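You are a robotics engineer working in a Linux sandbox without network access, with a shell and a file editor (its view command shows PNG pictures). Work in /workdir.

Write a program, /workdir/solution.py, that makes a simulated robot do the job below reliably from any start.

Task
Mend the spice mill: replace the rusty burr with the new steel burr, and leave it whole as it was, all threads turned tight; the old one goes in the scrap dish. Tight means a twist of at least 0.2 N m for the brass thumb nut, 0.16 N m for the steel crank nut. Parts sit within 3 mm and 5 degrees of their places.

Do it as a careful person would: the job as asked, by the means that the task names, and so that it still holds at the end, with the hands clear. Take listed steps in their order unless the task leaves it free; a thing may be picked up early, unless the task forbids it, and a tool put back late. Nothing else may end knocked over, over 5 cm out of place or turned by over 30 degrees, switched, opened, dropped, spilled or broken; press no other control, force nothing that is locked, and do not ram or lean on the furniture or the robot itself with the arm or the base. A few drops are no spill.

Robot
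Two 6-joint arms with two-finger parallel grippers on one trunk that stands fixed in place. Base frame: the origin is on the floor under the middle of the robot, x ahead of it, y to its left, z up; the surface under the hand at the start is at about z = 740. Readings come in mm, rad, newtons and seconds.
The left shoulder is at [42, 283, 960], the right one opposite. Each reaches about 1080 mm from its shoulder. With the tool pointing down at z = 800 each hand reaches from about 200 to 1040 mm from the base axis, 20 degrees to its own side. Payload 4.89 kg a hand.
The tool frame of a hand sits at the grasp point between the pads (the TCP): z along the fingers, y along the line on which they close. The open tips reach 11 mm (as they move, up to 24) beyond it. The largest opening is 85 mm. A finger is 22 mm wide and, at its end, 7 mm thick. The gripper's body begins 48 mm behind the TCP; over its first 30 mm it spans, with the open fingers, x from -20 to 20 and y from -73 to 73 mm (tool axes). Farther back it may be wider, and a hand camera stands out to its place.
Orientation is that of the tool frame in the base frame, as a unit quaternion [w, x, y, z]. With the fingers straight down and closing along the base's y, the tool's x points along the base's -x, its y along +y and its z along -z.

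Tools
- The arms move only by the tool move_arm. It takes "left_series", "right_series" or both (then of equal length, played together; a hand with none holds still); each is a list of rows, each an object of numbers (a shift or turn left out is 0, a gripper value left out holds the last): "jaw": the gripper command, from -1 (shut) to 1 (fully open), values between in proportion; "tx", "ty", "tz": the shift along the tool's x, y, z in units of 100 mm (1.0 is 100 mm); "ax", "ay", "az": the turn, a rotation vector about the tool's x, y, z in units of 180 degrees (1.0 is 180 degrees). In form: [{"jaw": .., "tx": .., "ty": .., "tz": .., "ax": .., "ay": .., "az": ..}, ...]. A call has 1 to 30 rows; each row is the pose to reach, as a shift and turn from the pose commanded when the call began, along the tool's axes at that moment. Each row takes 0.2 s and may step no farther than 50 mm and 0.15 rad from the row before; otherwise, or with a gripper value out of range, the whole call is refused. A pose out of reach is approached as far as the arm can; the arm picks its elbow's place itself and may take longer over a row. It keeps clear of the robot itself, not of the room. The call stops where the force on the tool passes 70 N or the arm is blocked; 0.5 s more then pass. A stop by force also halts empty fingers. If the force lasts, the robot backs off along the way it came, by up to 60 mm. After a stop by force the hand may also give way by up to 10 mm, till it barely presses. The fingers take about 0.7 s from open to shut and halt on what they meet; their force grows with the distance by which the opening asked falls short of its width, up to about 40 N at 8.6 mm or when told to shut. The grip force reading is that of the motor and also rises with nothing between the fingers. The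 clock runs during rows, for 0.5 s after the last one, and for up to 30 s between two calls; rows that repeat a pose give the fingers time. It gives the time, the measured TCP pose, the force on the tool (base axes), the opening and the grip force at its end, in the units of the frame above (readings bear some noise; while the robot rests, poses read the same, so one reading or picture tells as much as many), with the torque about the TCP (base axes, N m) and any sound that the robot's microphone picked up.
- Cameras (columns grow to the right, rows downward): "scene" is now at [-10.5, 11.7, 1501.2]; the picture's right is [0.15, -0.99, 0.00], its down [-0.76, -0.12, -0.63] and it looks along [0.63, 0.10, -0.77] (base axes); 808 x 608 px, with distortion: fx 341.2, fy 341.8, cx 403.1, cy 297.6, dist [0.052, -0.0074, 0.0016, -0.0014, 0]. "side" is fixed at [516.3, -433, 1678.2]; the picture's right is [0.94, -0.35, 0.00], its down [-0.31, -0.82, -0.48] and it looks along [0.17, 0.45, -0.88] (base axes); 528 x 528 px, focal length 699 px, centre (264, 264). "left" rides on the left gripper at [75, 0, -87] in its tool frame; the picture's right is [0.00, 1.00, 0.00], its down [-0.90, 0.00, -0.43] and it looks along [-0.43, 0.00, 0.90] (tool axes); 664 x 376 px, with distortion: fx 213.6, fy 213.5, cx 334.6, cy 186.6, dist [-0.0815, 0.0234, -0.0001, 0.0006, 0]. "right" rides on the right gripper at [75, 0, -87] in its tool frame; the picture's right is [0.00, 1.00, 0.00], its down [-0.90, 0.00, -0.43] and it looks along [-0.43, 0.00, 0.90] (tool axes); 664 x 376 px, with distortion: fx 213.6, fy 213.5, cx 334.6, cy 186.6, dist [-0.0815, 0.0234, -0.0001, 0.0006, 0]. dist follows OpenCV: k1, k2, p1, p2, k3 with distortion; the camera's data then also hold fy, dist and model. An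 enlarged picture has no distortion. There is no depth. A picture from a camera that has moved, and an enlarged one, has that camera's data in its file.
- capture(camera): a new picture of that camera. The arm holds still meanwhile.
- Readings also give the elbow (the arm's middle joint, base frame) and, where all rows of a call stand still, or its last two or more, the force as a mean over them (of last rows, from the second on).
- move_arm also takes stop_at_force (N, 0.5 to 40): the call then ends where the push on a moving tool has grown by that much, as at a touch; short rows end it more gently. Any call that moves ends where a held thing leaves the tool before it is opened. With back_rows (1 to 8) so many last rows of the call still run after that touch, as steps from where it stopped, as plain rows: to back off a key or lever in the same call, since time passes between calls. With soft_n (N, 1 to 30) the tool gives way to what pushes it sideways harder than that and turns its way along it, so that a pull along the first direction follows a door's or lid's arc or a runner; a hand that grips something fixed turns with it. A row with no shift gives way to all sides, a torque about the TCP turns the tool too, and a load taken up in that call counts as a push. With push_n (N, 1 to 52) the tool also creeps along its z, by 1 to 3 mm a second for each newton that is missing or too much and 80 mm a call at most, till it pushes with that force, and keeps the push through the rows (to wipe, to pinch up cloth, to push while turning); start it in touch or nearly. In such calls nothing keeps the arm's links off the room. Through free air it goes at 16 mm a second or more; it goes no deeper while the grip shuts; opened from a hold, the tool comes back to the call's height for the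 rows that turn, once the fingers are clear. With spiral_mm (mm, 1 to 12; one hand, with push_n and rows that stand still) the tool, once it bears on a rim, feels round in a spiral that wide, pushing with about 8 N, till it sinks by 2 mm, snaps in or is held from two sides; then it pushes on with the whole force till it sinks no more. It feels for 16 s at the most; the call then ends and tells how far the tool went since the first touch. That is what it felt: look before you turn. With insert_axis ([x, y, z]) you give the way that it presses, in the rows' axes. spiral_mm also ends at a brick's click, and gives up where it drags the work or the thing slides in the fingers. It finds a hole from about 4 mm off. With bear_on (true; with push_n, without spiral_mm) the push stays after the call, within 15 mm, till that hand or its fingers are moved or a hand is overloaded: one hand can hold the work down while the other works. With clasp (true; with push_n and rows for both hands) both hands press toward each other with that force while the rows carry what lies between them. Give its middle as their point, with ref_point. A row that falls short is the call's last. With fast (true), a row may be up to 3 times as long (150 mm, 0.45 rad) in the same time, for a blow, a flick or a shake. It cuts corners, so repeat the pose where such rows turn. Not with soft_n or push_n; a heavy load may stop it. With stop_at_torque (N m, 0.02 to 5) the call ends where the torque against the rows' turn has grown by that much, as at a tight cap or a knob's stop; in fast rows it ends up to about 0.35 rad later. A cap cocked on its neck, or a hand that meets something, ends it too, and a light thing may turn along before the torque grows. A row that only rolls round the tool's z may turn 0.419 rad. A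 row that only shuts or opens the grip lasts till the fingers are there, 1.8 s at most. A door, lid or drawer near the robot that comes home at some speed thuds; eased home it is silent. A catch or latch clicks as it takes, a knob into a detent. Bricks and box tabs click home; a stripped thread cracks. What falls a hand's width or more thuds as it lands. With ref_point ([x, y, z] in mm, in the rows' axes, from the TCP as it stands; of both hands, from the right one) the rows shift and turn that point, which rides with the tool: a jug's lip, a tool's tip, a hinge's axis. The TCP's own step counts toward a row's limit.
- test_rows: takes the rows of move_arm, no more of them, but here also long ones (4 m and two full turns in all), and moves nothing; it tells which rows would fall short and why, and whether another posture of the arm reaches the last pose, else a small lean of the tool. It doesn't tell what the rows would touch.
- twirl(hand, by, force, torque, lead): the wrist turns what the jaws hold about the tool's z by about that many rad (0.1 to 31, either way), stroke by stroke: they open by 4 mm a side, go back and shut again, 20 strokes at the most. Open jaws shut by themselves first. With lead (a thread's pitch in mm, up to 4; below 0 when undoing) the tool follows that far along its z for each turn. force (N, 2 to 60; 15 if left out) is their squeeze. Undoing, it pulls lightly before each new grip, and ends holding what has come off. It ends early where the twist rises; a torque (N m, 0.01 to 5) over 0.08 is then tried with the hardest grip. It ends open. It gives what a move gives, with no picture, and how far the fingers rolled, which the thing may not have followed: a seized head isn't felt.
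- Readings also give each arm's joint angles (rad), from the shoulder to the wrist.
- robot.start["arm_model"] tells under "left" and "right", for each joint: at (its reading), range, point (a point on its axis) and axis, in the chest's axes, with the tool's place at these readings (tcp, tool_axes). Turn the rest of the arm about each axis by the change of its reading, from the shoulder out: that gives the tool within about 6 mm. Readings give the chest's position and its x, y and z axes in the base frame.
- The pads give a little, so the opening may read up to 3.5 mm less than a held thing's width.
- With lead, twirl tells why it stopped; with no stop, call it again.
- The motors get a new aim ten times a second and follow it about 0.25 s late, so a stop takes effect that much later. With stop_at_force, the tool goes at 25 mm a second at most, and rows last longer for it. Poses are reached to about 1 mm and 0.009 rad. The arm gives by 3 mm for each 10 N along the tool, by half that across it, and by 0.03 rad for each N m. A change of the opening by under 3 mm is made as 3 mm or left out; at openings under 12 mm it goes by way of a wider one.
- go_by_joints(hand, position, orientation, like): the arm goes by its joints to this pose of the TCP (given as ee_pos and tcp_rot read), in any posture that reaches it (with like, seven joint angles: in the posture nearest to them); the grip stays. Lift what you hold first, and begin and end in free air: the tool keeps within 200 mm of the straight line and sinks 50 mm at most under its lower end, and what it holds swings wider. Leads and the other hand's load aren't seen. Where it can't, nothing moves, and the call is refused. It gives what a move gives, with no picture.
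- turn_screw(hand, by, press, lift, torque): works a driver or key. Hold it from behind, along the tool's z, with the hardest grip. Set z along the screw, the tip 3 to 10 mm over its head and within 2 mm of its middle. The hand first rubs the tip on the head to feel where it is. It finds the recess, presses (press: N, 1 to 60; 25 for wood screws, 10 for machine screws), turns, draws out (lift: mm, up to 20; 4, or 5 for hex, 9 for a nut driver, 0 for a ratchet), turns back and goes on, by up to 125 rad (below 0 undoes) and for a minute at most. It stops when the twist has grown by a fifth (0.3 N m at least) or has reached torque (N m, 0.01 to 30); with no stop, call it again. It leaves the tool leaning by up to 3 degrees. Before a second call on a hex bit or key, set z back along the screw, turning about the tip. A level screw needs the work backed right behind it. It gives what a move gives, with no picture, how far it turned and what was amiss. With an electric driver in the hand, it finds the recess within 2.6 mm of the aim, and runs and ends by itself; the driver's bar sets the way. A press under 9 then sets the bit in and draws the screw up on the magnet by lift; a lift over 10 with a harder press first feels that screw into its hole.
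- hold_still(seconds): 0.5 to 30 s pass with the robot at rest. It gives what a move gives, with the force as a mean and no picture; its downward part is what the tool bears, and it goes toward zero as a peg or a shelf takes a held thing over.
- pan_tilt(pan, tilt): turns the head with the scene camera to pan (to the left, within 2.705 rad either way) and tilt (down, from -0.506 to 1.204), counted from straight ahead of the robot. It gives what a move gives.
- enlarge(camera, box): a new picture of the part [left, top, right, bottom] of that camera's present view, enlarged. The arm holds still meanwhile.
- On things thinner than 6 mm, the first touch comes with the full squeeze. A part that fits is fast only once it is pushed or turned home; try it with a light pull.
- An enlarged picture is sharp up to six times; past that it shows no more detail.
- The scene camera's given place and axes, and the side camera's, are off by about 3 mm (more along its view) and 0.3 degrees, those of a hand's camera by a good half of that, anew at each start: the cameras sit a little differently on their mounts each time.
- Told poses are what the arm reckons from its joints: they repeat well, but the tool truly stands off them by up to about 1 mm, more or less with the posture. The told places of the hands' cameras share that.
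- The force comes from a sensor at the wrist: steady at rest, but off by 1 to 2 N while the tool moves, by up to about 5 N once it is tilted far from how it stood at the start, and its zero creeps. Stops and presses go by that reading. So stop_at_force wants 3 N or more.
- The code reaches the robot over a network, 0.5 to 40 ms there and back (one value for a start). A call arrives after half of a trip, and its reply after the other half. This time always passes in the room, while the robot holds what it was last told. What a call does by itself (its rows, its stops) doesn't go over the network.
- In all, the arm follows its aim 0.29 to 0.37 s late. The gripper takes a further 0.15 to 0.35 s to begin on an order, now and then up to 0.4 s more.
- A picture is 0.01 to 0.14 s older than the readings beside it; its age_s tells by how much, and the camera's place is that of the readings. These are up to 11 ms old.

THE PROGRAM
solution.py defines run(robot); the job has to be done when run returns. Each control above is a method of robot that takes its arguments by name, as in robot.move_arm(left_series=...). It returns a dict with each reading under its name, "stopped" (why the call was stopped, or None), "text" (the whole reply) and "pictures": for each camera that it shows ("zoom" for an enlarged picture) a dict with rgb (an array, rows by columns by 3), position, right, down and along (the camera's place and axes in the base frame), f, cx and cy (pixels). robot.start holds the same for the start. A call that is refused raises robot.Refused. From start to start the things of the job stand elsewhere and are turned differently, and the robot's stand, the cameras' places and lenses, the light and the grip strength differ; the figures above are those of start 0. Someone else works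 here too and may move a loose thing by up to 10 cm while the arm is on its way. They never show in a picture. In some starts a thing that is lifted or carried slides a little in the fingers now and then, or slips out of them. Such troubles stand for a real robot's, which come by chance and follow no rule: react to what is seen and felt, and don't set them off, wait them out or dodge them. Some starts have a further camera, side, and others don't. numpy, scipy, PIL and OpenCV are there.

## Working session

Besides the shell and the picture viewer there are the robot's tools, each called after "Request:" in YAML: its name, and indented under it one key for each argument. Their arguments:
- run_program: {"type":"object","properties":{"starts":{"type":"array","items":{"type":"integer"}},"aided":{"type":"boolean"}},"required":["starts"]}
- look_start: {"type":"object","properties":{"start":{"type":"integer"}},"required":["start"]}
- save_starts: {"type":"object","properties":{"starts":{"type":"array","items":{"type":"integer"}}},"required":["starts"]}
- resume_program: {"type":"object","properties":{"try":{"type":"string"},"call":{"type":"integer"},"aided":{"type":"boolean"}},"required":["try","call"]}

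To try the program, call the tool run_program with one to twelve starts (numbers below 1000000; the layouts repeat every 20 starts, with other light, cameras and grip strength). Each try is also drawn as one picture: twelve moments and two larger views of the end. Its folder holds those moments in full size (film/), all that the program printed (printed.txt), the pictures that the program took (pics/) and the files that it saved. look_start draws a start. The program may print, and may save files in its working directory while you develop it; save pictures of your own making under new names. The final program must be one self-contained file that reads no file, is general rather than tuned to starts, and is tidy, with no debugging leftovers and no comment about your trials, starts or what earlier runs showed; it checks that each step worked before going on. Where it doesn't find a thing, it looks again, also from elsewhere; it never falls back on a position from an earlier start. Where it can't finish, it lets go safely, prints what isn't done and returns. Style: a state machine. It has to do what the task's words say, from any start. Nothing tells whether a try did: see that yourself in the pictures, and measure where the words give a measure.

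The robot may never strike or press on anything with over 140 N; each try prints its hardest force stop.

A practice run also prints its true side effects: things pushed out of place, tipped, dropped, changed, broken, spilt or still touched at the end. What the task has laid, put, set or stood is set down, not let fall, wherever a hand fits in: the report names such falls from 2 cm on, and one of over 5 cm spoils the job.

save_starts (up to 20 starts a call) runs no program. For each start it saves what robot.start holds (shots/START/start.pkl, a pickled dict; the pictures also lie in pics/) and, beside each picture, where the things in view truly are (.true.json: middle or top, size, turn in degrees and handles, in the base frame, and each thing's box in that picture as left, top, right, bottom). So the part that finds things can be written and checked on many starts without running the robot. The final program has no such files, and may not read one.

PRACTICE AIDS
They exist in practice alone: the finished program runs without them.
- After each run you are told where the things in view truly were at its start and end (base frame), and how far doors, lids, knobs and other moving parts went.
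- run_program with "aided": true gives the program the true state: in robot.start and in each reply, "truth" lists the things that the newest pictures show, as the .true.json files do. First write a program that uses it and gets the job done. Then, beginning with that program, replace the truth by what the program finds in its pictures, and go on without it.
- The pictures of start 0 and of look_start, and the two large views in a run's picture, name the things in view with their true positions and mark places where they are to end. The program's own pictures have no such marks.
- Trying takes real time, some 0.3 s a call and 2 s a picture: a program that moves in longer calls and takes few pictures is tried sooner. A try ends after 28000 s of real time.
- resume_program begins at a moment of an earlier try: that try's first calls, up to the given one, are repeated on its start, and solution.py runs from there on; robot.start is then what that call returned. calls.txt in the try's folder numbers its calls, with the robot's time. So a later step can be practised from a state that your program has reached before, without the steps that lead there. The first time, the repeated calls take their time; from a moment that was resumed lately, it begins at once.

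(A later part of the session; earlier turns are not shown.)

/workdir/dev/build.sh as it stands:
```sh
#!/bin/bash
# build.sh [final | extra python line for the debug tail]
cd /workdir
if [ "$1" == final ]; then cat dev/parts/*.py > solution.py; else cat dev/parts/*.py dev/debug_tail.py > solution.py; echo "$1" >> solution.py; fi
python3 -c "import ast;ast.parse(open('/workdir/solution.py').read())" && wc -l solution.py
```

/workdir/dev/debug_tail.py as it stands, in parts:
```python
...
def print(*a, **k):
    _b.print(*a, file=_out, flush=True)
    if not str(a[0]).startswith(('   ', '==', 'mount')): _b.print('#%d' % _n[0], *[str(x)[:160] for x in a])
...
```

```bash
cd /workdir && cat dev/parts/55_workplace.py; sed -n 1,140p dev/parts/50_world.py
```

```text
# ---------------------------------------------------------------- getting about and finding things

CEILING = TABLE_Z + 330
DOUBTFUL, SURE = 0.43, 0.56     # support of a match


class Workplace:
    """The robot at the table."""

    def __init__(self, robot):
        self.robot = robot
        self.world = World()
        self.arms = Arm(robot, "left"), Arm(robot, "right")

    # Getting about

    def held(self):
        """The solids in the hand, in the tool frame."""
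        return [solid for part in self.world.parts if part.in_hand is not None
                for solid in placed(part.solids, part.in_hand)]

    def body(self, tool, opening):
        return self.arm.body(tool, opening) + placed(self.held(), tool)

    def travel(self, goal, opening=None):
        """Takes the hand to the goal, going no higher than the things on the way demand."""
        arm, obstacles = self.arm, self.world.obstacles()
        height = max(arm.aim[2, 3], goal[2, 3])
        while True:
            corners = [arm.lifted(tool, height) for tool in (arm.aim, goal)]
            bodies = (self.body(tool, max(arm.opening, opening or 0))
                      for tool in [corners[0], *arm.way(*corners, 25.0, 0.25)])
            if height > CEILING or all(lowest(body) > TABLE_Z + 20 and gap(body, obstacles, 14) >= 14
                                       for body in bodies):
                break
            height += 25
        if height - goal[2, 3] > 40:
            arm.move(*corners, opening=opening, brisk=not arm.holding)
            arm.move(goal, step=30.0)
        else:
            arm.move(*corners, goal, opening=opening, brisk=not arm.holding)

    def park(self, arm):
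        """Takes an empty hand up and out of the way."""
        rest = arm.rolled([430, arm.outboard * 600, CEILING + 50], 0)
        with suppress(FellShort):
            arm.move(arm.lifted(arm.aim, CEILING), rest, brisk=True)

    def arm_for(self, point):
        """An arm that reaches this point from above, the one in use first."""
        return next((arm for arm in (self.arm, *self.arms) if arm.reaches_down(point)), self.arm)

    def use(self, arm):
        if arm is not self.arm:
            self.park(self.arm)
            self.arm = arm
        if not arm.calibrated and arm.reaches_down(carry(self.world.mill, 300 * UP)):
            self.calibrate()

    # Taking pictures

    def views_around(self, point, height, zoom, rolls=(-1.4, 0, 1.4)):
        """Pictures of a point from several sides, with the hand about this high over it."""
        arm, views, obstacles = self.arm, [], self.world.obstacles()
        inward, ahead = unit((arm.base - point) * [1, 1, 0]), np.array([1.0, 0, 0])
        shifts = [*np.outer((0, -60, 60, 120, 200), inward), *np.outer((70, 140), ahead)]
        opening = None if arm.holding else 85
        for roll in sorted(rolls, reverse=arm.roll_of(arm.aim) > 0):
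            tools = (arm.rolled(point + (height + lift) * UP + shift, roll)
                     for lift in (0, 60, 120) for shift in shifts)
            tool = next((tool for tool in tools if arm.reaches(tool)
                         and gap(self.body(tool, opening or arm.opening), obstacles) > 20), None)
            if tool is not None:
                with suppress(FellShort):
                    self.travel(tool, opening)
                views.append(arm.look(point if zoom > 1 else None, zoom, self.held()))
        return views

    def look_at(self, part, at):
        """A picture of a part and what is around it, from where the hand is."""
        close = part.radius < 50 and apart(at, self.world.mill) > 110
        return self.arm.look(part.middle(at), 2.5 if close else 1.6, self.held())

    def overviews(self):
        """Sets of pictures of the whole table, the scene camera's first: those at hand, then new ones."""
        robot, pictures = self.robot, self.robot.start["pictures"]
        yield [View(pictures["scene"])] + [View(pictures[arm.side], arm.mount, placed(gripper(85), arm.at))
                                           for arm in self.arms]
        for pan, side, roll in ((0.0, 250, 0.0), (0.3, 420, 1.5), (-0.3, 150, -1.5)):
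            views = []
            for arm in self.arms:
                arm.move(arm.lifted(arm.aim, CEILING),
                         arm.rolled([560, arm.outboard * side, CEILING + 70], arm.outboard * roll), opening=85)
                views.append(arm.look())
                self.park(arm)
            robot.pan_tilt(pan=pan, tilt=0.88)
            yield [View(robot.capture(camera="scene")["pictures"]["scene"]), *views]

    # The mill and the things around it

    def read_overview(self, views):
        """Finds what is still unknown of the mill, the leaflet, the table, the dish and the board."""
        world = self.world
        if world.mill is None:
            bare = world.assembly(world.crank, world.old_burr)
            match = best_of(search(bare, yaws(FLAT, math.pi, 0.13), views, (250, 900, -450, 600), 10))
            if match.support < 0.33:
                return
            world.mill = match.pose
            self.sight_crank(views)
        if world.leaflet is None:
            match = best_of(search(LEAFLET, yaws(FLAT @ pose(yaw=-math.pi / 2), 2.0, 0.07), views,
                                   (550, 1250, -450, 650), 14, world.solids()))
            world.leaflet = match.pose if match.support > 0.33 else None
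        world.table = TableMap(views[0], world.mill[:3, 3], world.solids())
        if world.dish is None:
            world.dish = self.search_flat(DISH, views, world.table.area)
        if world.board is None:
            world.board = self.search_flat(BOARD, views, world.table.area)

    def search_flat(self, solids, views, area):
        """Finds the white dish or the blue board by outline and colour. Gives its pose, or None."""
        world = self.world
        others = world.solids(solids)
        inside = np.array([(x, y, 6.0) for x in (-45, -30, 30, 45) for y in (-25, 0, 25)])
        for match in search(solids, yaws(FLAT, math.pi, 0.15), views, area, 8, others, count=14):
            colour = colour_at(views, carry(match.pose, inside), others)
            if match.support > 0.33 and colour is not None:
                red, _, blue = colour - world.table.wood
                if (red > 0 and blue - red > 0.3) if solids is DISH else (red < -0.3 and blue - red > 0.7):
                    return match.pose
        return None

    def sight_crank(self, views):
        """Finds which way the crank points on the mill, and with it the square of the burr."""
        world, crank = self.world, self.world.crank
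        rests = yaws(pose(z=TABLE_Z + crank.seat[2, 3]), math.tau, 0.08)
        match = best_of(fit(CRANK, guess, views, 6, (2, 2, 0.5, 0.01, 0.01, 1), world.solids(crank))
                        for guess in guesses(CRANK, rests, views, around(world.mill, 2), 4))
        for part in (crank, world.old_burr, world.new_burr):
            part.seat = pose(z=part.seat[2, 3], yaw=yaw_of(inverse(world.mill) @ match.pose))
        return match.support > 0.4

    def calibrate(self):
        """Works out how the hand's camera sits on its mount, from pictures all round the mill."""
        arm, world = self.arm, self.world
        for _ in range(3):
            views = []
            for roll, side, height in ((-2.3, 0, 265), (-0.8, 35, 300), (0.8, -35, 300), (2.3, 0, 265)):
                tool = arm.rolled(carry(world.mill, height * UP), roll) @ pose(y=side)
                if arm.reaches(tool):
                    self.travel(tool, 85)
                    views.append(arm.look(carry(world.mill, 130 * UP), 1.5))
            match = fit(world.assembly(), world.mill, views, 7, mount=arm.mount)
            if match.support > 0.55:
                world.mill, arm.calibrated = match.pose, True
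                return views
            arm.mount[:] = np.eye(4)
            self.search_mill()
        raise Impasse("the mill can't be seen clearly")

    def sight_mill(self, views):
        """Updates the mill's pose from pictures, or else searches for it. Tells whether it had stayed put."""
        world = self.world
        match = fit(world.assembly(), world.mill, views, 4)
        if match.support < 0.65:
            match = best_of([match, *(fit(world.assembly(), match.pose, views, reach) for reach in (4, 12))])
        if match.support < 0.45:
            self.search_mill()
            return False
        stayed = apart(match.pose, world.mill) < 6
        world.mill = match.pose
        return stayed

    def search_mill(self):
        """Looks for the mill from high up, in a widening area round where it stood."""
        arm, world = self.arm, self.world
        arm.move(arm.lifted(arm.aim, CEILING))
        for radius, rolls in ((130, (-1.2, 1.2)), (300, (-2.4, 0, 2.4))):
            views = self.views_around(world.mill[:3, 3], 370, 1, rolls)
            rests = yaws(FLAT @ rotation(world.mill), math.pi, 0.13)
            match = best_of(search(world.assembly(), rests, views, around(world.mill, radius), 8))
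            if match.support > 0.36:
                world.mill = match.pose
                return
        raise Impasse("the mill can't be found")

    def sight_dish(self, view):
        """Updates the dish's pose from a picture, or else searches for it. Tells whether it had stayed put."""
        world, before = self.world, self.world.dish
        match = fit(DISH, before, [view], 10, others=world.solids(DISH))
        if match.support > 0.5:
            world.dish = match.pose
            return apart(match.pose, before) < 12
        for radius, height in ((130, 230), (300, 330)):
            views = self.views_around(before[:3, 3], height, 1, (-1.2, 1.2))
            found = self.search_flat(DISH, views, around(before, radius))
            if found is not None:
                world.dish = found
                return False
        raise Impasse("the scrap dish can't be found")

    # Loose parts

    def sight_loose(self, part, guess):
        """Looks for a loose part where it should be. Notes its pose, or that it is lost."""
        view = self.look_at(part, guess)
        match = best_of(fit(part.solids, guess, [view], reach, STAYED, self.world.solids(part)) for reach in (5, 12))
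        if match.merit / 2 > (DOUBTFUL if apart(match.pose, guess) < 2.5 else SURE):
            part.pose = match.pose
        else:
            part.lose(guess)

    def is_taken(self, part, at):
        """Whether a known thing stands where the part's core would be; crank and hopper go round the spindle."""
        centre = at @ pose(*part.centre)
        threaded = part.radius > 50 and apart(centre, self.world.mill) < 25
        return not threaded and distance_to(self.world.solids(), centre[None, :3, 3])[0] < 5

    def has_colour(self, part, at, views):
        """Whether the thing at this pose is as red as the part should be."""
        colour = colour_at(views, carry(at, ring(0, 0.3 * part.width, -8, 8).points + part.holds[0].centre))
        redness = 0 if colour is None else (colour - self.world.table.wood) @ [1, -1, 0]
        return part.redness[0] < redness < part.redness[1]

    def likeliest(self, part, matches, views):
        """The best match that doesn't sink into what bears it; set upright if the pictures bear that out."""
        others = self.world.solids()

        def worth(match):
            points = points_on(placed(part.solids, match.pose))
            sunk = -min(distance_to(others, points).min(), points[:, 2].min() - TABLE_Z, -1)
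            return match.merit - 0.08 * min(sunk, 4)

        best = max(matches, key=worth, default=Match(np.eye(4)))
        if tilt_of(best.pose) > 0.2:
            return best
        upright = fit(part.solids, pose(*best.pose[:3, 3], yaw_of(best.pose)), views, 3, LEVEL, others)
        if upright.pose[2, 3] < TABLE_Z + 2.5:
            upright.pose[2, 3] = TABLE_Z
        return upright if upright.support > best.support - 0.04 else best

    def search_part(self, part, views, area, level, height, step):
        """Matches of a part in any attitude up to this height over a level: first of its core, then of its spin."""
        others, matches, cores = self.world.solids(), [], []
        for view in views:
            view.explain(others)

        def misfit(at):
            return -sum(agreement(placed(part.solids, at), np.zeros((1, 3)), view, step)[0] for view in views)

        rests = [raised(rest, level) for rest in part.attitudes]
        for core in search(part.core, rests, views, area, step, others, FREE, 12, height):
            ends = carry(core.pose, [part.centre - 10 * UP, part.centre + 10 * UP])
            is_new = all(np.abs(ends - other).max() > 2 for other in cores)
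            if core.weakest > 0.25 and is_new and not self.is_taken(part, core.pose):
                cores.append(ends)
                for over in (False, True):
                    spins = part.period * spread(part.period, 0.15)
                    at = min((core.pose @ part.turned(spin, over) for spin in spins), key=misfit)
                    matches.append(fit(part.solids, at, views, 1.5 * step, FREE, others))
        if part is self.world.crank:        # its flat hub may have slid under something
            rests = yaws(raised(resting(CRANK), level), math.tau, 0.13)
            matches += search(CRANK, rests, views, area, step, others, LOOSE, 4)
        return sorted(matches, key=lambda match: -match.merit)

    def examine(self, part, guess):
        """The best match of a part near a guess, in close pictures from several sides."""
        world, middle = self.world, part.middle(guess)
        foot = lowest(placed(part.solids, guess))
        self.use(self.arm_for(middle + 100 * UP))
        views = self.views_around(middle, middle[2] - foot + 80, 2.2 if part.radius < 50 else 1.5)
        level = max(lowest(placed(part.core, guess)) - 8, TABLE_Z)
        match = self.likeliest(part, [
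            fit(part.solids, guess, views, 5, FREE, world.solids()),
            *self.search_part(part, views, around(guess @ pose(*part.centre), 14), level, 18, 2.5)], views)
        on_clutter = distance_to(world.table.clutter, part.middle(match.pose)[None])[0] < 0
        if (self.is_taken(part, match.pose) or not self.has_colour(part, match.pose, views)
                or on_clutter and match.weakest < SURE):
            return Match(guess)
        return match

    def sightings_in(self, part, views, area, level, height):
        """Searches pictures for the part, and examines the likeliest things that they show."""
        examined = []
        for match in self.search_part(part, views, area, level, height, 4 + part.radius / 40):
            middle = part.middle(match.pose)
            if match.weakest > 0.25 and len(examined) < 2 and all(math.dist(middle, other) > 20 for other in examined):
                examined.append(middle)
                yield self.examine(part, match.pose)

    def sightings_on_mill(self, part):
        """Looks for the part on its own spindle or stud, in the well round the burr, and anywhere on the mill."""
        world = self.world
        for _ in range(2):
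            views = self.views_around(carry(world.mill, 130 * UP), 160, 1.5, (-2, 0, 2))
            if self.sight_mill(views):
                break
        seat, others = world.seat_of(part), world.solids()
        if not any(other.on_mill and np.allclose(other.seat, part.seat) for other in world.parts):
            rests = [rest for lift in (0, 6, 12)
                     for rest in yaws(pose(z=seat[2, 3] + lift), part.period, 2 / max(part.radius / 4, 8))]
            yield self.likeliest(part, [fit(part.solids, guess, views, 5, LOOSE, others)
                                        for guess in guesses(part.solids, rests, views, around(seat, 8), 3)], views)
        if part.turns:
            leaning = [world.mill @ rest @ pose(*-part.centre) @ part.turned(over=over)
                       for rest in yaws(WELL, math.tau, 0.35) for over in (False, True)]
            matches = (fit(part.solids, at, views, 4, SETTLED, others) for at in leaning)
            match = best_of(match for match in matches if not self.is_taken(part, match.pose))
            if match.weakest > DOUBTFUL:
                yield self.examine(part, match.pose)
        yield from self.sightings_in(part, views, around(world.mill, 105), TABLE_Z + PLATE_TOP, 90)

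    def sightings_on_table(self, part, place):
        point = np.array([*place[:2, 3], TABLE_Z])
        self.use(self.arm_for(point + 270 * UP))
        yield from self.sightings_in(part, self.views_around(point, 270, 1.5), around(place, 170), TABLE_Z, 20)

    def sightings(self, part):
        """Matches of a lost part: where it was last seen, then on the mill and the table, nearby places first."""
        world = self.world
        last = next(at for at in (part.last_seen, world.board, world.mill) if at is not None)
        solids = placed(part.solids, last)
        at_rest = lowest(solids) < TABLE_Z + 8 or gap(solids, world.solids()) < 3
        if last is part.last_seen and at_rest and apart(last, world.seat_of(part)) > 10:
            yield self.examine(part, last)
        near, _, right, left = world.table.area
        places = [last, *[pose(near + x, y) for y in np.arange(right + 170, left, 300) for x in (150, 450)]]
        searches = [(apart(world.mill, last) - 150, self.sightings_on_mill(part)),
                    *[(apart(place, last), self.sightings_on_table(part, place)) for place in places]]
        for _, matches in sorted(searches, key=lambda item: item[0]):
            yield from matches

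    def hunt(self, part):
        """Searches for a lost part until it is seen for sure, and notes where it is."""
        best = Match(np.eye(4))
        for match in self.sightings(part):
            best = best_of([best, match])
            if best.weakest > SURE:
                break
        if best.weakest < DOUBTFUL:
            raise Unavailable(f"the {part.name} can't be found")
        off = inverse(self.world.seat_of(part)) @ best.pose
        fits = part.turns or (off[2, 3] < 3 and abs(wrap(yaw_of(off), part.period)) < 0.1)
        if fits and apart(off, FLAT) < 3 and tilt_of(off) < 0.15:
            part.on_mill, part.lift = True, float(np.clip(off[2, 3], 0, part.turns))
        else:
            part.pose = best.pose


# ---------------------------------------------------------------- what is known of the table

FLAT = pose(z=TABLE_Z)
PITCH = 1.0


@dataclass
class Hold:
    """A round stretch of a part, along its z, that the fingers can take across or by its end faces."""
    centre: tuple
    width: float
    length: float
    by_faces: bool = False


@dataclass(eq=False)
class Part:
    """A part of the mill. It is on the mill, in a hand, loose at `pose`, or lost."""
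    name: str
    solids: list
    core: list                  # its solids that are round about z
    seat: np.ndarray            # its pose on the mill
    grip_z: float               # height of the TCP over its foot in a grasp from above
    holds: list                 # the usual one first
    releases: tuple             # tilts at which it may be let go on the way to standing it up
    period: float = 0.0         # the turn after which it fits again; 0 if it is round
    turns: float = 0.0          # about how many turns of thread hold it
    torque: float = 0.0         # the twist at which it is tight
    redness: tuple = (-9, 9)    # how much redder than the table it may look
    on_mill: bool = True
    settled: bool = True        # checked on its seat, or set down by the hand
    lift: float = 0.0           # how far up its thread it stands
    pose: np.ndarray = None
    in_hand: np.ndarray = None  # its pose in the tool frame
    last_seen: np.ndarray = None

    @property
    def width(self):
        return self.holds[0].width

    @property
    def lost(self):
        return not self.on_mill and self.pose is None and self.in_hand is None

    @property
    def peg_top(self):
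        """The top of the spindle or stud that it goes on, over the table."""
        return SPINDLE_TOP if abs(self.seat[1, 3]) < 1 else STUD_TOP

    @cached_property
    def radius(self):
        """Half the length of the room that it takes on the table."""
        return np.abs(points_on(placed(self.solids, resting(self.solids)))[:, :2]).max()

    def middle(self, at):
        points = points_on(placed(self.solids, at))
        return (points.min(0) + points.max(0)) / 2

    @cached_property
    def centre(self):
        """The middle of its core, in its own frame."""
        heights = points_on(self.core)[:, 2]
        return (heights.min() + heights.max()) / 2 * UP

    @cached_property
    def attitudes(self):
        """Poses of its core over the origin on a level top, with the axis in all directions."""
        size = np.linalg.norm(points_on(self.core) - self.centre, axis=1).max()
        step = math.pi / 2 / max(3, round(size / 7))
        return [rest for tilt in np.arange(0, math.pi + 0.01, step) for rest in
                yaws(resting(self.core, pose(pitch=tilt)[:3, 2]), math.tau, step / (math.sin(tilt) + 1e-6))]

    def turned(self, spin=0.0, over=False):
        """The change of its pose by a turn about its axis, and perhaps upside down."""
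        return pose(*self.centre, spin, math.pi * over) @ pose(*-self.centre)

    def lose(self, at):
        self.on_mill, self.settled, self.pose, self.in_hand, self.last_seen = False, False, None, None, at


def nut(name, solids, seat, rim, **facts):
    height = rim.centre[2] + rim.length / 2
    faces = Hold((0, 0, height / 2), height, height, by_faces=True)
    return Part(name, solids, solids, seat, 26.5, [rim, faces], releases=(0, 0.35, math.pi / 2), **facts)


def burr(name, **facts):
    return Part(name, BURR, BURR[:2], pose(z=PLATE_TOP), 66, [Hold((0, 0, 48), 19, 36)], releases=(0,),
                period=math.pi / 2, **facts)


class World:
    """Where the mill, its parts and the things around it are."""

    def __init__(self):
        self.steel_nut = nut("steel crank nut", STEEL_NUT, pose(z=180), Hold((0, 0, 9), 27.5, 10),
                             turns=7.3, torque=0.16)
        self.brass_nuts = [nut("brass thumb nut", BRASS_NUT, pose(0, y, 105), Hold((0, 0, 10), 26, 12),
                               turns=6.4, torque=0.2) for y in (STUD_Y, -STUD_Y)]
        self.crank = Part("crank", CRANK, CRANK_HUB, pose(z=168.6), 25,
                          [Hold((0, 0, 5.5), 31, 11), Hold((80, 0, 25.5), 26, 12)],
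                          releases=(0, 0.35, 1.2), period=math.tau)
        self.hopper = Part("hopper", HOPPER, HOPPER[:2], pose(z=PLATE_TOP), 71,
                           [Hold((0, 0, 54), 30, 18), Hold((0, 0, 6), 60, 12)],
                           releases=(0, 0.3, 1.29), period=math.pi)
        self.old_burr = burr("rusty burr", redness=(-0.05, 9))
        self.new_burr = burr("steel burr", redness=(-9, 0.08), on_mill=False)
        self.parts = [self.steel_nut, *self.brass_nuts, self.crank, self.hopper, self.old_burr, self.new_burr]
        self.mill = self.dish = self.board = self.leaflet = self.table = None

    def seat_of(self, part, lift=0.0):
        return raised(self.mill @ part.seat, lift)

    def pose_of(self, part):
        return self.seat_of(part, part.lift) if part.on_mill else part.pose

    def assembly(self, *without):
        """The mill with the parts that are on it, in its own frame."""
        return MILL + [solid for part in self.parts if part.on_mill and part not in without
                       for solid in placed(part.solids, raised(part.seat, part.lift))]

    def solids(self, *without):
        """All known solids but those of the given parts and shapes."""
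        things = [(self.assembly(*without), self.mill), (DISH, self.dish), (BOARD, self.board),
                  (LEAFLET, self.leaflet), *[(part.solids, part.pose) for part in self.parts if part not in without]]
        return [solid for solids, at in things if at is not None and not any(solids is other for other in without)
                for solid in placed(solids, at)]

    def obstacles(self, *without):
        return self.solids(*without) + ([] if self.table is None else self.table.clutter)

    def on_table(self, part):
        """Whether the part lies on the table and clear of the dish."""
        if part.pose is None:
            return False
        points = points_on(placed(part.solids, part.pose))
        return points[:, 2].min() < TABLE_Z + 2.5 and distance_to(placed(DISH, self.dish), points).min() > 5
```

```bash
cd /workdir && ls runs/056_start109/pics | grep png | sed -n '50,75p' | tr '\n' ' '; sed -n '255,292p' runs/056_start109/calls.txt | tr '\n' ';'
```

```text
320_zoom.png 327_zoom.png 330_zoom.png 334_zoom.png 341_zoom.png 345_zoom.png 347_zoom.png 349_zoom.png 353_zoom.png 357_zoom.png 359_zoom.png 362_zoom.png 366_zoom.png 370_zoom.png 372_zoom.png 374_zoom.png 378_zoom.png 382_zoom.png 384_zoom.png 386_zoom.png 391_zoom.png 395_zoom.png 397_zoom.png 399_zoom.png 403_zoom.png 407_zoom.png 255 669.8 s move_arm;256 671.8 s move_arm;257 672.9 s move_arm;258 674.1 s move_arm;259 678.4 s move_arm;260 682.8 s move_arm;261 686.8 s move_arm;262 691.2 s move_arm;263 695.3 s move_arm;264 699.5 s move_arm;265 704.3 s move_arm;266 708.8 s move_arm;267 713.8 s move_arm;268 718.2 s move_arm;269 724.2 s move_arm;270 728.7 s move_arm;271 733.1 s move_arm;272 737.5 s move_arm;273 739.2 s move_arm;274 740.8 s move_arm;275 746.0 s move_arm;276 747.2 s move_arm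;277 748.8 s move_arm;278 749.8 s move_arm;279 751.0 s move_arm;280 753.4 s move_arm;281 755.0 s move_arm;282 755.1 s enlarge;283 756.3 s move_arm;284 758.5 s move_arm;285 759.8 s move_arm;286 760.6 s move_arm;287 761.9 s move_arm;288 767.2 s move_arm;289 767.2 s enlarge;290 768.8 s move_arm;291 770.6 s move_arm;292 770.7 s enlarge;
```

```bash
cd /workdir && python3 -c "
from PIL import Image
import glob
ns=[327,330,334,341,345,347]
ims=[Image.open('runs/056_start109/pics/%d_zoom.png'%n) for n in ns]
print([i.size for i in ims])
W=660;H=max(int(i.size[1]*W/i.size[0]) for i in ims)
o=Image.new('RGB',(W*2,H*3))
for k,i in enumerate(ims): o.paste(i.resize((W,int(i.size[1]*W/i.size[0]))),((k%2)*W,(k//2)*H))
o.save('/tmp/m109.png')"
```

```text
[(664, 377), (664, 377), (664, 377), (664, 377), (664, 377), (664, 377)]
```

View /tmp/m109.png

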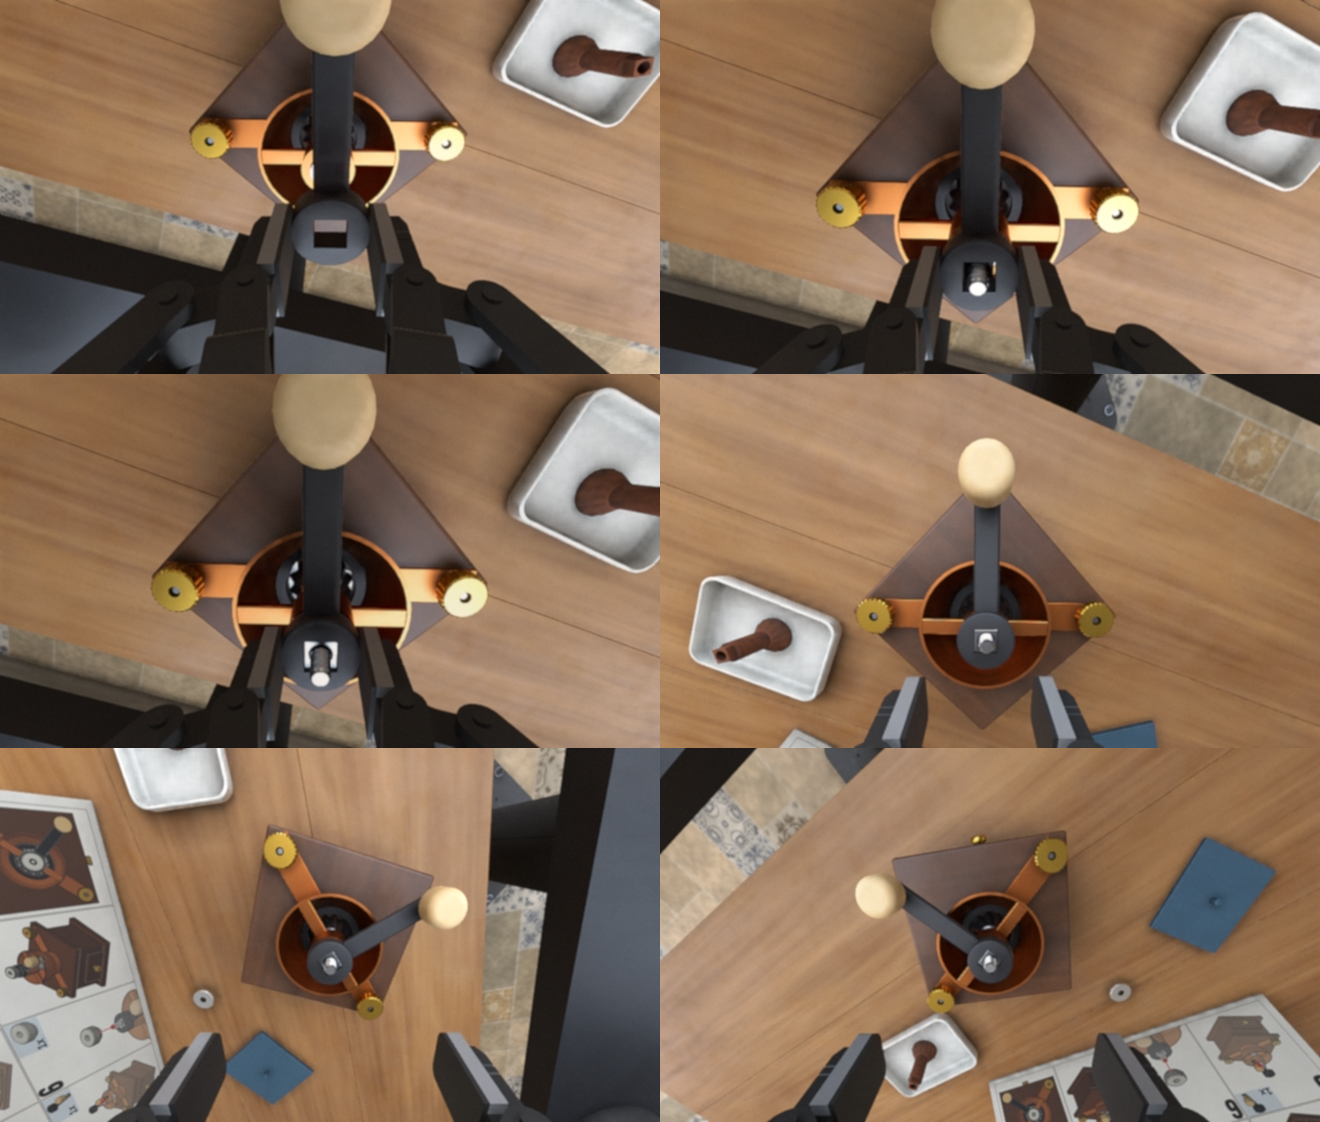

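```bash
cd /workdir && cp solution.py dev/final_b.py && dev/build.sh && cat dev/parts/30_vision.py
```

```text
2274 solution.py


# ---------------------------------------------------------------- seeing

class View:
    """A picture as a pinhole camera, with the strength and direction of its edges."""

    def __init__(self, picture, mount=None, screens=()):
        self.f = float(picture["f"])
        self.centre = np.array([picture["cx"], picture["cy"]], float)
        self.rgb = np.ascontiguousarray(picture["rgb"], np.uint8)
        if picture.get("dist") is not None:
            lens = np.array([[self.f, 0, picture["cx"]], [0, picture["fy"], picture["cy"]], [0, 0, 1]])
            pinhole = lens.copy()
            pinhole[1, 1] = self.f
            self.rgb = cv2.undistort(self.rgb, lens, np.array(picture["dist"], float), None, pinhole)
        self.told = np.eye(4)
        self.told[:3, :3] = Rotation.from_matrix(
            np.array([picture["right"], picture["down"], picture["along"]]).T).as_matrix()
        self.told[:3, 3] = picture["position"]
        self.mount = np.eye(4) if mount is None else mount
        self.screens = list(screens)

        tone = cv2.GaussianBlur(np.log(self.rgb.astype(np.float32) + 25), (0, 0), 0.8)
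        gx, gy = (cv2.Sobel(tone, cv2.CV_32F, *order, scale=1 / 8) for order in ((1, 0), (0, 1)))
        self.energy = np.dstack([(gx * gx - gy * gy).sum(2), (2 * gx * gy).sum(2)])
        self.grain = max(0.012, 2.5 * math.sqrt(np.median(np.linalg.norm(self.energy, axis=2))))
        self.unexplained = np.ones(self.rgb.shape[:2], np.float32)
        self.blurred = {}

    @property
    def frame(self):
        return self.told @ self.mount

    @property
    def eye(self):
        return self.frame[:3, 3]

    def local(self, points):
        return carry(inverse(self.frame), points)

    def pixels(self, points):
        local = self.local(points)
        return local[..., :2] / np.maximum(local[..., 2:], 1) * self.f + self.centre

    def shows(self, pixels, margin=3):
        return ((pixels > margin) & (pixels < np.array(self.rgb.shape[1::-1]) - 1 - margin)).all(-1)

    def pixel_size(self, point):
        return max(self.local(point)[2], 30) / self.f

    def explain(self, solids):
        """Takes the edges of known solids out of the soft edges, so that only other things stand out."""
        points = outline(solids, self, 2.5)[0]
        for point, pixel in zip(points, self.pixels(points)):
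            if self.shows(pixel):
                cv2.circle(self.unexplained, pixel.round().astype(int), round(1 + 1.2 / self.pixel_size(point)), 0, -1)
        self.blurred = {}

    def soft_edges(self, blur):
        """Edge directions as doubled angles, alike for weak and strong edges, and spread by so many pixels."""
        blur = 1.3 ** round(math.log(max(blur, 0.7), 1.3))
        if blur not in self.blurred:
            strength = np.linalg.norm(self.energy, axis=2, keepdims=True)
            soft = self.energy / (strength + self.grain ** 2) * self.unexplained[..., None]
            soft = cv2.GaussianBlur(soft, (0, 0), blur) * math.hypot(1, blur / 1.5)
            self.blurred[blur] = soft / np.maximum(np.linalg.norm(soft, axis=2, keepdims=True), 1)
        return self.blurred[blur]


def sample(image, pixels):
    """Reads an image at a two-dimensional array of pixels."""
    return cv2.remap(image, pixels.astype(np.float32), None, cv2.INTER_LINEAR)


def doubled(normals):
    return np.column_stack([normals[:, 0] ** 2 - normals[:, 1] ** 2, 2 * normals[:, 0] * normals[:, 1]])


def by_bearing(normals, weights):
    """Shares out the weights of edges among four bearings."""
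    bearings = unit(np.array([(1, 0), (1, 1), (0, 1), (-1, 1)]))
    return (unit(normals[:, :2]) @ bearings.T) ** 4 * weights[:, None] / 1.5 + 1e-9


def outline(solids, view, step):
    """The edges of placed solids that face the camera: points, normals in the picture, weights."""
    eye, found, weights = view.eye, [], []
    for solid, own in solids:
        if solid.weight > 0:
            edges = solid.edges(carry(inverse(own), eye), step)
            found.append(np.hstack([carry(own, edges[:, :3]), edges[:, 3:] @ own[:3, :3].T]))
            weights.append(np.full(len(edges), solid.weight))
    edges, weights = np.vstack(found), np.concatenate(weights)
    seen = (view.local(edges[:, :3])[:, 2] > 20) & ~hidden(solids, edges[:, :3], eye)
    points, ways = edges[seen, :3], edges[seen, 3:]
    across = view.pixels(points + 0.1 * ways) - view.pixels(points)
    lengths = np.linalg.norm(np.cross(ways, unit(points - eye)), axis=1)
    return points, unit(across[:, ::-1] * [1, -1]), weights[seen] * lengths


def snap(view, points, normals, reach):
    """For each point: how far along its normal the likeliest edge lies, in pixels, and how clear it is."""
    offsets = np.arange(-math.ceil(reach) - 1, math.ceil(reach) + 2.0)
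    energy = sample(view.energy, view.pixels(points)[:, None] + normals[:, None] * offsets[:, None])
    strength = np.sqrt(np.maximum((energy * doubled(normals)[:, None]).sum(2), 0))
    before, middle, after = strength[:, :-2], strength[:, 1:-1], strength[:, 2:]
    exact = offsets[1:-1] + 0.5 * (before - after) / np.minimum(before - 2 * middle + after, -1e-9)
    clear = ((middle >= before) & (middle >= after)) * middle ** 2 / (middle ** 2 + view.grain ** 2)
    best = (clear * np.exp(-(offsets[1:-1] / reach) ** 2)).argmax(1)
    rows = np.arange(len(points))
    clear = clear[rows, best]
    return np.where(clear > 0, exact[rows, best], 0), clear


@dataclass
class Match:
    """A pose of a shape, and the share of its visible edges that the pictures bear out.

    `weakest` is that share among the edges of the worst bearing; a mere straight edge does badly in it.
    """
    pose: np.ndarray
    support: float = 0.0
    weakest: float = 0.0

    @property
    def merit(self):
        return self.support + self.weakest


def best_of(matches):
    return max(matches, key=lambda match: match.merit, default=Match(np.eye(4)))


# How far a pose may be off in x, y, z and in its turns about them.
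ON_TABLE = (50, 50, 0.01, 0.0001, 0.0001, 1.0)
STAYED = (50, 50, 0.01, 0.0001, 0.0001, 0.08)
LEVEL = (50, 50, 3.0, 0.0001, 0.0001, 1.0)
LOOSE = (50, 50, 3.0, 0.05, 0.05, 1.0)
SETTLED = (3.0, 3.0, 1.5, 0.08, 0.08, 0.15)
FREE = (50, 50, 50, 0.5, 0.5, 0.5)
ON_PEG = (0.15, 0.15, 4.0, 0.005, 0.005, 0.2)
SLID = (0.5, 0.8, 4.0, 0.002, 0.002, 0.002)
SWUNG = (1.5, 0.8, 4.0, 0.004, 0.03, 0.02)
MOUNT_PLAY = (2.0, 2.0, 2.0, 0.004, 0.004, 0.004)


def fit(solids, start, views, reach, play=ON_TABLE, others=(), axes=None, mount=None):
    """Refines a pose until the shape's edges lie on those of the pictures.

    reach is the error of the start in mm. play is the expected error of shift and turn, along the
    base's axes or the given ones. A mount that the views share is refined in place along with it.
    """
    axes = np.eye(3) if axes is None else axes
    stiffness = 1 / np.square([*play, *(MOUNT_PLAY if mount is not None else [1e-6] * 6)])
    change, current = np.zeros(12), start
    if mount is not None:
        change[6:] = *mount[:3, 3], *turn_of(mount)
    rounds = [reach * 0.6 ** k for k in range(max(1, round(math.log(reach / 0.7, 1 / 0.6))))] + [0.7, 0.7]
    for width in rounds:
        slopes, errors, weights, slack = [], [], [], []
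        whole, total, matched = 0.0, np.zeros(4), np.zeros(4)
        for view in views:
            size = view.pixel_size(current[:3, 3])
            step = max(4 * size, 1.2, width)
            points, normals, weight = outline(placed(solids, current), view, step)
            inside = view.shows(view.pixels(points)) & ~hidden([*others, *view.screens], points, view.eye)
            whole += weight.sum()
            if inside.sum() < 4:
                continue
            points, normals, weight = points[inside], normals[inside], weight[inside]
            offset, clear = snap(view, points, normals, max(width / size, 2.0))
            local = view.local(points)
            across = np.column_stack([normals, -(normals * local[:, :2]).sum(1) / local[:, 2]])
            in_base = across @ view.frame[:3, :3].T
            slopes.append(np.hstack([in_base @ axes, np.cross(points - current[:3, 3], in_base) @ axes,
                                     -across, -np.cross(local, across)]))
            errors.append(offset * local[:, 2] / view.f)
            noise = math.hypot(0.25, 0.6 * size)
            weights.append(weight * clear * 0.3 / noise ** 2)
            slack.append(np.full(len(points), max(noise, 0.4 * width)))
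            shared = by_bearing(in_base, weight)
            total += shared.sum(0)
            matched += (clear * np.exp(-0.5 * (errors[-1] / (1.5 * noise)) ** 2)) @ shared
        if not slopes:
            return Match(start)
        slopes, errors, weights, slack = map(np.concatenate, (slopes, errors, weights, slack))
        move = np.zeros(12)
        for scale in (3, 2, 1, 1, 1):
            trust = weights / (1 + ((errors - slopes @ move) / (scale * slack)) ** 2)
            move = np.linalg.solve((slopes.T * trust) @ slopes + np.diag(stiffness),
                                   (slopes.T * trust) @ errors - stiffness * change)
        change += move
        current = twist(start[:3, 3] + axes @ change[:3], axes @ change[3:6])
        current[:3, :3] = current[:3, :3] @ start[:3, :3]
        if mount is not None:
            mount[:] = twist(change[6:9], change[9:])
    shares = matched / total * min(1, 2 * total.sum() / whole)
    return Match(current, shares @ total / total.sum(), shares.min())


def agreement(solids, shifts, view, step):
    """How well the outline of placed solids follows the picture's edges, for each of these small shifts."""
    points, normals, weight = outline(solids, view, 2.5 * step)
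    if len(points) < 4:
        return np.zeros(len(shifts))
    local = view.local(points).astype("f") + (shifts @ view.frame[:3, :3]).astype("f")[:, None]
    pixels = local[..., :2] * (view.f / np.maximum(local[..., 2:], 1)) + view.centre.astype("f")
    soft = sample(view.soft_edges(0.5 * step / view.pixel_size(points.mean(0))), pixels)
    shared = by_bearing(normals, weight)
    shared = doubled(normals)[..., None] * (shared / shared.sum(0))[:, None]
    shares = soft.reshape(len(shifts), -1) @ shared.reshape(-1, 4).astype("f")
    return (shares.mean(1) + shares.min(1)) / 2


def guesses(solids, rests, views, area, step, others=(), count=6, height=0.0):
    """The likeliest poses of a shape on a grid over the area (x from, x to, y from, y to), in any rest.

    It may lie higher than its rests by up to the given height.
    """
    found = []
    tile = max(140, 24 * step)
    for low_x in np.arange(area[0], area[1], tile):
        for low_y in np.arange(area[2], area[3], tile):
            spots = np.mgrid[low_x:min(low_x + tile, area[1]):step, low_y:min(low_y + tile, area[3]):step,
                             0:height + 1:step].reshape(3, -1).T
            probes = spots + (min(rest[2, 3] for rest in rests) + 14) * UP
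            sights = [(view, view.shows(view.pixels(probes)) & ~hidden([*others, *view.screens], probes, view.eye))
                      for view in views]
            sights = [(view, seen) for view, seen in sights if seen.any()]
            if not sights:
                continue
            middle = spots.mean(0)
            for rest in rests:
                score = sum(seen * agreement(placed(solids, pose(*middle) @ rest), spots - middle, view, step)
                            for view, seen in sights) / np.sqrt(1 + sum(seen for _, seen in sights))
                for _ in range(2):
                    best = score.argmax()
                    found.append((score[best], pose(*spots[best]) @ rest))
                    score[np.linalg.norm(spots - spots[best], axis=1) < 4 * step] = 0
    chosen = []
    for score, guess in sorted(found, key=lambda item: -item[0]):
        if len(chosen) < count and score > 0 and sum(apart(guess, other) < 4 * step for other in chosen) < 3:
            chosen.append(guess)
    return chosen


def search(solids, rests, views, area, step, others=(), play=ON_TABLE, count=6, height=0.0):
    """The best matches of a shape within the area, the best first."""
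    matches = [fit(solids, guess, views, 1.5 * step, play, others)
               for guess in guesses(solids, rests, views, area, step, others, count, height)]
    return sorted(matches, key=lambda match: -match.merit)


def around(frame, radius):
    return frame[0, 3] - radius, frame[0, 3] + radius, frame[1, 3] - radius, frame[1, 3] + radius


def yaws(rest, period, step):
    """A rest pose in all its turns on the table."""
    return [pose(yaw=yaw) @ rest for yaw in period * (spread(period, step) - 0.5)]


def colour_at(views, points, others=()):
    """The middle colour of these points as logarithms of red, green and blue, or None if none is in sight."""
    colours = []
    for view in views:
        pixels = view.pixels(points)
        seen = view.shows(pixels) & ~hidden([*others, *view.screens], points, view.eye)
        if seen.mean() > 0.4:
            colours.append(np.median(np.log(sample(view.rgb, pixels[None, seen])[0] + 10.0), axis=0))
    return np.mean(colours, axis=0) if colours else None


class TableMap:
    """The table top as a grid: how far each cell is from the table's edge and from whatever lies on it."""

    CELL = 5.0

    def __init__(self, view, centre, solids):
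        grid = np.mgrid[100:1300:self.CELL, -900:1100:self.CELL]
        self.cells = np.dstack([grid[0], grid[1], np.full(grid[0].shape, TABLE_Z)])
        pixels = view.pixels(self.cells)
        colour = np.log(sample(cv2.GaussianBlur(view.rgb, (0, 0), 1.0), pixels) + 10.0)
        covered = hidden(solids, self.cells.reshape(-1, 3) + UP, view.eye).reshape(grid[0].shape)
        covered = ndimage.binary_dilation(covered, iterations=3)
        near = np.linalg.norm(self.cells - centre, axis=2) < 260
        self.wood = np.median(colour[near & ~covered & view.shows(pixels)], axis=0)
        offset = colour - self.wood
        wooden = (np.abs(offset[..., 0] - offset[..., 2]) < 0.2) & (np.abs(offset[..., 1]) < 0.4)
        patches, _ = ndimage.label(ndimage.binary_opening(wooden & ~covered, np.ones((15, 15))))
        top = np.isin(patches, patches[near & (patches > 0)]) | (near & covered)
        corners = cv2.boxPoints(cv2.minAreaRect(np.argwhere(top)[:, ::-1].astype("f")))
        on_table = cv2.fillConvexPoly(np.zeros(top.shape, np.uint8), np.round(corners).astype(np.int32), 1)
        self.to_edge = ndimage.distance_transform_edt(on_table) * self.CELL
        low, high = self.cells[on_table > 0].min(0), self.cells[on_table > 0].max(0)
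        self.area = low[0], high[0], low[1], high[1]

        clutter = ndimage.binary_opening(~wooden & ~covered & (self.to_edge > 15), iterations=2)
        self.to_clutter = ndimage.distance_transform_edt(~clutter) * self.CELL
        heaps = ndimage.binary_opening(clutter, np.ones((9, 9)))
        heaps[::24] = heaps[:, ::24] = False        # small boxes follow a heap's outline closely
        boxes = [self.cells[box] for box in ndimage.find_objects(ndimage.label(heaps)[0])]
        self.clutter = shape(*[Block((box[0, 0, 0], box[-1, 0, 0]), (box[0, 0, 1], box[0, -1, 1]),
                                     (TABLE_Z, TABLE_Z + 90)) for box in boxes])

    def to_edge_at(self, points):
        """The least distance of these points from the table's edge."""
        index = (points[:, :2] - self.cells[0, 0, :2]) / self.CELL
        return ndimage.map_coordinates(self.to_edge, index.T, order=0).min()

    def avoid(self, point):
        """Notes that something lies at this point."""
        self.to_clutter = np.minimum(self.to_clutter, np.linalg.norm((self.cells - point)[..., :2], axis=2) - 50)
```

Request:
run_program:
  starts: [109]
  aided: false

```text
start 109: the program ran to its end; ended at 851 s after 350 calls; force stops 0; side effects: none; picture: runs/057_start109/film.png
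truly, at the start (base frame, mm): wooden spice mill middle [432.0, 5.0, 836.0], turned -116.0 degrees; steel burr middle [608.0, 369.0, 778.0], turned -11.0 degrees; copper hopper middle [432.0, 5.0, 873.0], turned -71.0 degrees; mill crank middle [396.0, -8.0, 925.0], turned -161.0 degrees; brass thumb nut middle [406.0, 83.0, 853.0], turned -116.0 degrees; brass thumb nut middle [459.0, -72.0, 853.0], turned -116.0 degrees; steel crank nut middle [432.0, 5.0, 927.0], turned -116.0 degrees; rusty burr middle [432.0, 5.0, 880.0], turned -161.0 degrees; spice scrap top [558.0, -203.0, 744.0], turned -93.0 degrees; scrap dish middle [558.0, -203.0, 752.0], turned -93.0 degrees; spare part board middle [574.0, 233.0, 750.0], turned -55.0 degrees
truly, at the end (base frame, mm): wooden spice mill middle [433.0, 4.0, 836.0], turned -116.0 degrees; steel burr middle [433.0, 4.0, 880.0], turned 109.0 degrees; copper hopper middle [432.0, 4.0, 873.0], turned -71.0 degrees; mill crank middle [396.0, -9.0, 925.0], turned -161.0 degrees; brass thumb nut middle [406.0, 82.0, 853.0], turned 157.0 degrees; brass thumb nut middle [459.0, -73.0, 853.0], turned -142.0 degrees; steel crank nut middle [433.0, 4.0, 927.0], turned 174.0 degrees; rusty burr middle [554.0, -201.0, 782.0], turned 32.0 degrees; spice scrap top [558.0, -203.0, 744.0], turned -93.0 degrees; striped t-shirt middle [624.0, 626.0, 771.0], its own corners (two of the hem, then the upper outer ends) [[658.0, 598.0, 742.0], [600.0, 609.0, 741.0], [538.0, 594.0, 741.0], [672.0, 663.0, 741.0]], the middle of its top edge [560.0, 645.0, 759.0], 20% lying open
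truly, parts that move: spice mill drawer slides from 0 (shut) to 70 (open) mm: 0 at the start, 0 to 0 on the way, 0 at the end
#137 hopper: it slipped out of the fingers
#350 The mill is mended.
#350 END real 749s sim 851s
```

```bash
cd /workdir && tail -2 runs/057_start109/debug.txt; cat runs/056_start109/pics/341_zoom.json; grep -n "def look" -A32 dev/parts/40_arm.py; grep -n "ALIGN crank" -A14 runs/057_start109/debug.txt | cut -c1-170
```

```text
mount [(array([ 0.87, -0.85,  1.12]), array([ 3.05,  3.88, -0.95])), (array([0., 0., 0.]), array([0., 0., 0.]))]
END real 749s sim 851s
{"position": [390.4, -15.6, 1090.2], "right": [-0.3472, 0.9378, -0.0041], "down": [0.9022, 0.3352, 0.2713], "along": [0.2559, 0.0905, -0.9624], "f": 317.7, "cx": 323.3, "cy": 269.0, "age_s": 0.028}216:    def look(self, target=None, zoom=1.0, held=()):
217-        """A picture of the hand's camera, enlarged about the target. `held` is in the tool frame."""
218-        if target is None:
219-            picture = self.robot.capture(camera=self.side)["pictures"][self.side]
220-        else:
221-            x, y, z = carry(inverse(self.at), target) - LENS
222-            depth = max(0.902 * z - 0.431 * x, 20)
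223-            size = np.array(self.camera["rgb"].shape[1::-1])
224-            middle = self.camera["f"] * np.array([y, -0.902 * x - 0.431 * z]) / depth
225-            half = size / zoom / 2
226-            middle = np.clip(middle + [self.camera["cx"], self.camera["cy"]], half, size - half)
227-            box = [int(value) for value in (*(middle - half), *(middle + half))]
228-            picture = self.robot.enlarge(camera=self.side, box=box)["pictures"]["zoom"]
229-        return View(picture, self.mount, placed([*gripper(self.opening), *held], self.at))
317:== ALIGN crank #304 738s cpu 180
318-   fit MILL (432.8 3.7 740.0 y19.2 t0.0) sup 0.77/0.77 d [ 0.55  0.29 -0.  ] dyaw 0.2 pics [305]
319-   fit CRANK (432.8 3.6 911.7 y-160.7 t0.0) sup 0.73/0.58 d [-0.04 -0.11  3.05] dyaw 0.3 pics [305]
320-   fit CRANK (432.8 3.6 911.6 y-160.7 t0.0) sup 0.73/0.58 d [-0.04 -0.11  3.05] dyaw 3.8 pics [305]
321-   fit CRANK (432.8 3.6 911.6 y-160.7 t0.0) sup 0.72/0.57 d [-0.04 -0.11  3.  ] dyaw -3.1 pics [305]
322-   fit CRANK (432.9 3.6 911.2 y-169.8 t0.1) sup 0.34/0.25 d [-0.   -0.11  2.65] dyaw -1.9 pics [305]
323-   fit CRANK (432.8 3.7 911.1 y-159.4 t0.1) sup 0.46/0.44 d [-0.    0.01  2.48] dyaw -5.2 pics [305]
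324-   fit CRANK (432.9 3.6 911.2 y-172.5 t0.1) sup 0.36/0.29 d [ 0.01 -0.09  2.6 ] dyaw -1.1 pics [305]
325-   fit CRANK (432.9 3.6 911.3 y-149.2 t0.0) sup 0.35/0.29 d [ 0.01 -0.06  2.67] dyaw 1.5 pics [305]
326-   fit CRANK (432.9 3.6 911.3 y-174.5 t0.1) sup 0.37/0.29 d [ 0.01 -0.09  2.66] dyaw 0.3 pics [305]
327-   fit CRANK (432.8 3.6 911.4 y-147.2 t0.0) sup 0.36/0.29 d [-0.01 -0.06  2.75] dyaw 0.1 pics [305]
328-== NEXT_STEP crank #305 738s cpu 180
329-== APPROACH steel crank nut #305 738s cpu 180
330-   grasp left MILL (625.0 89.8 766.5 y-11.1 t0.0) w 27.5 rest tilt 0 place lean 0
331-   fit STEEL_NUT (625.5 89.7 740.0 y78.9 t0.0) sup 0.73/0.70 d [ 0.52 -0.08 -0.  ] dyaw -0.0 pics [308]
```

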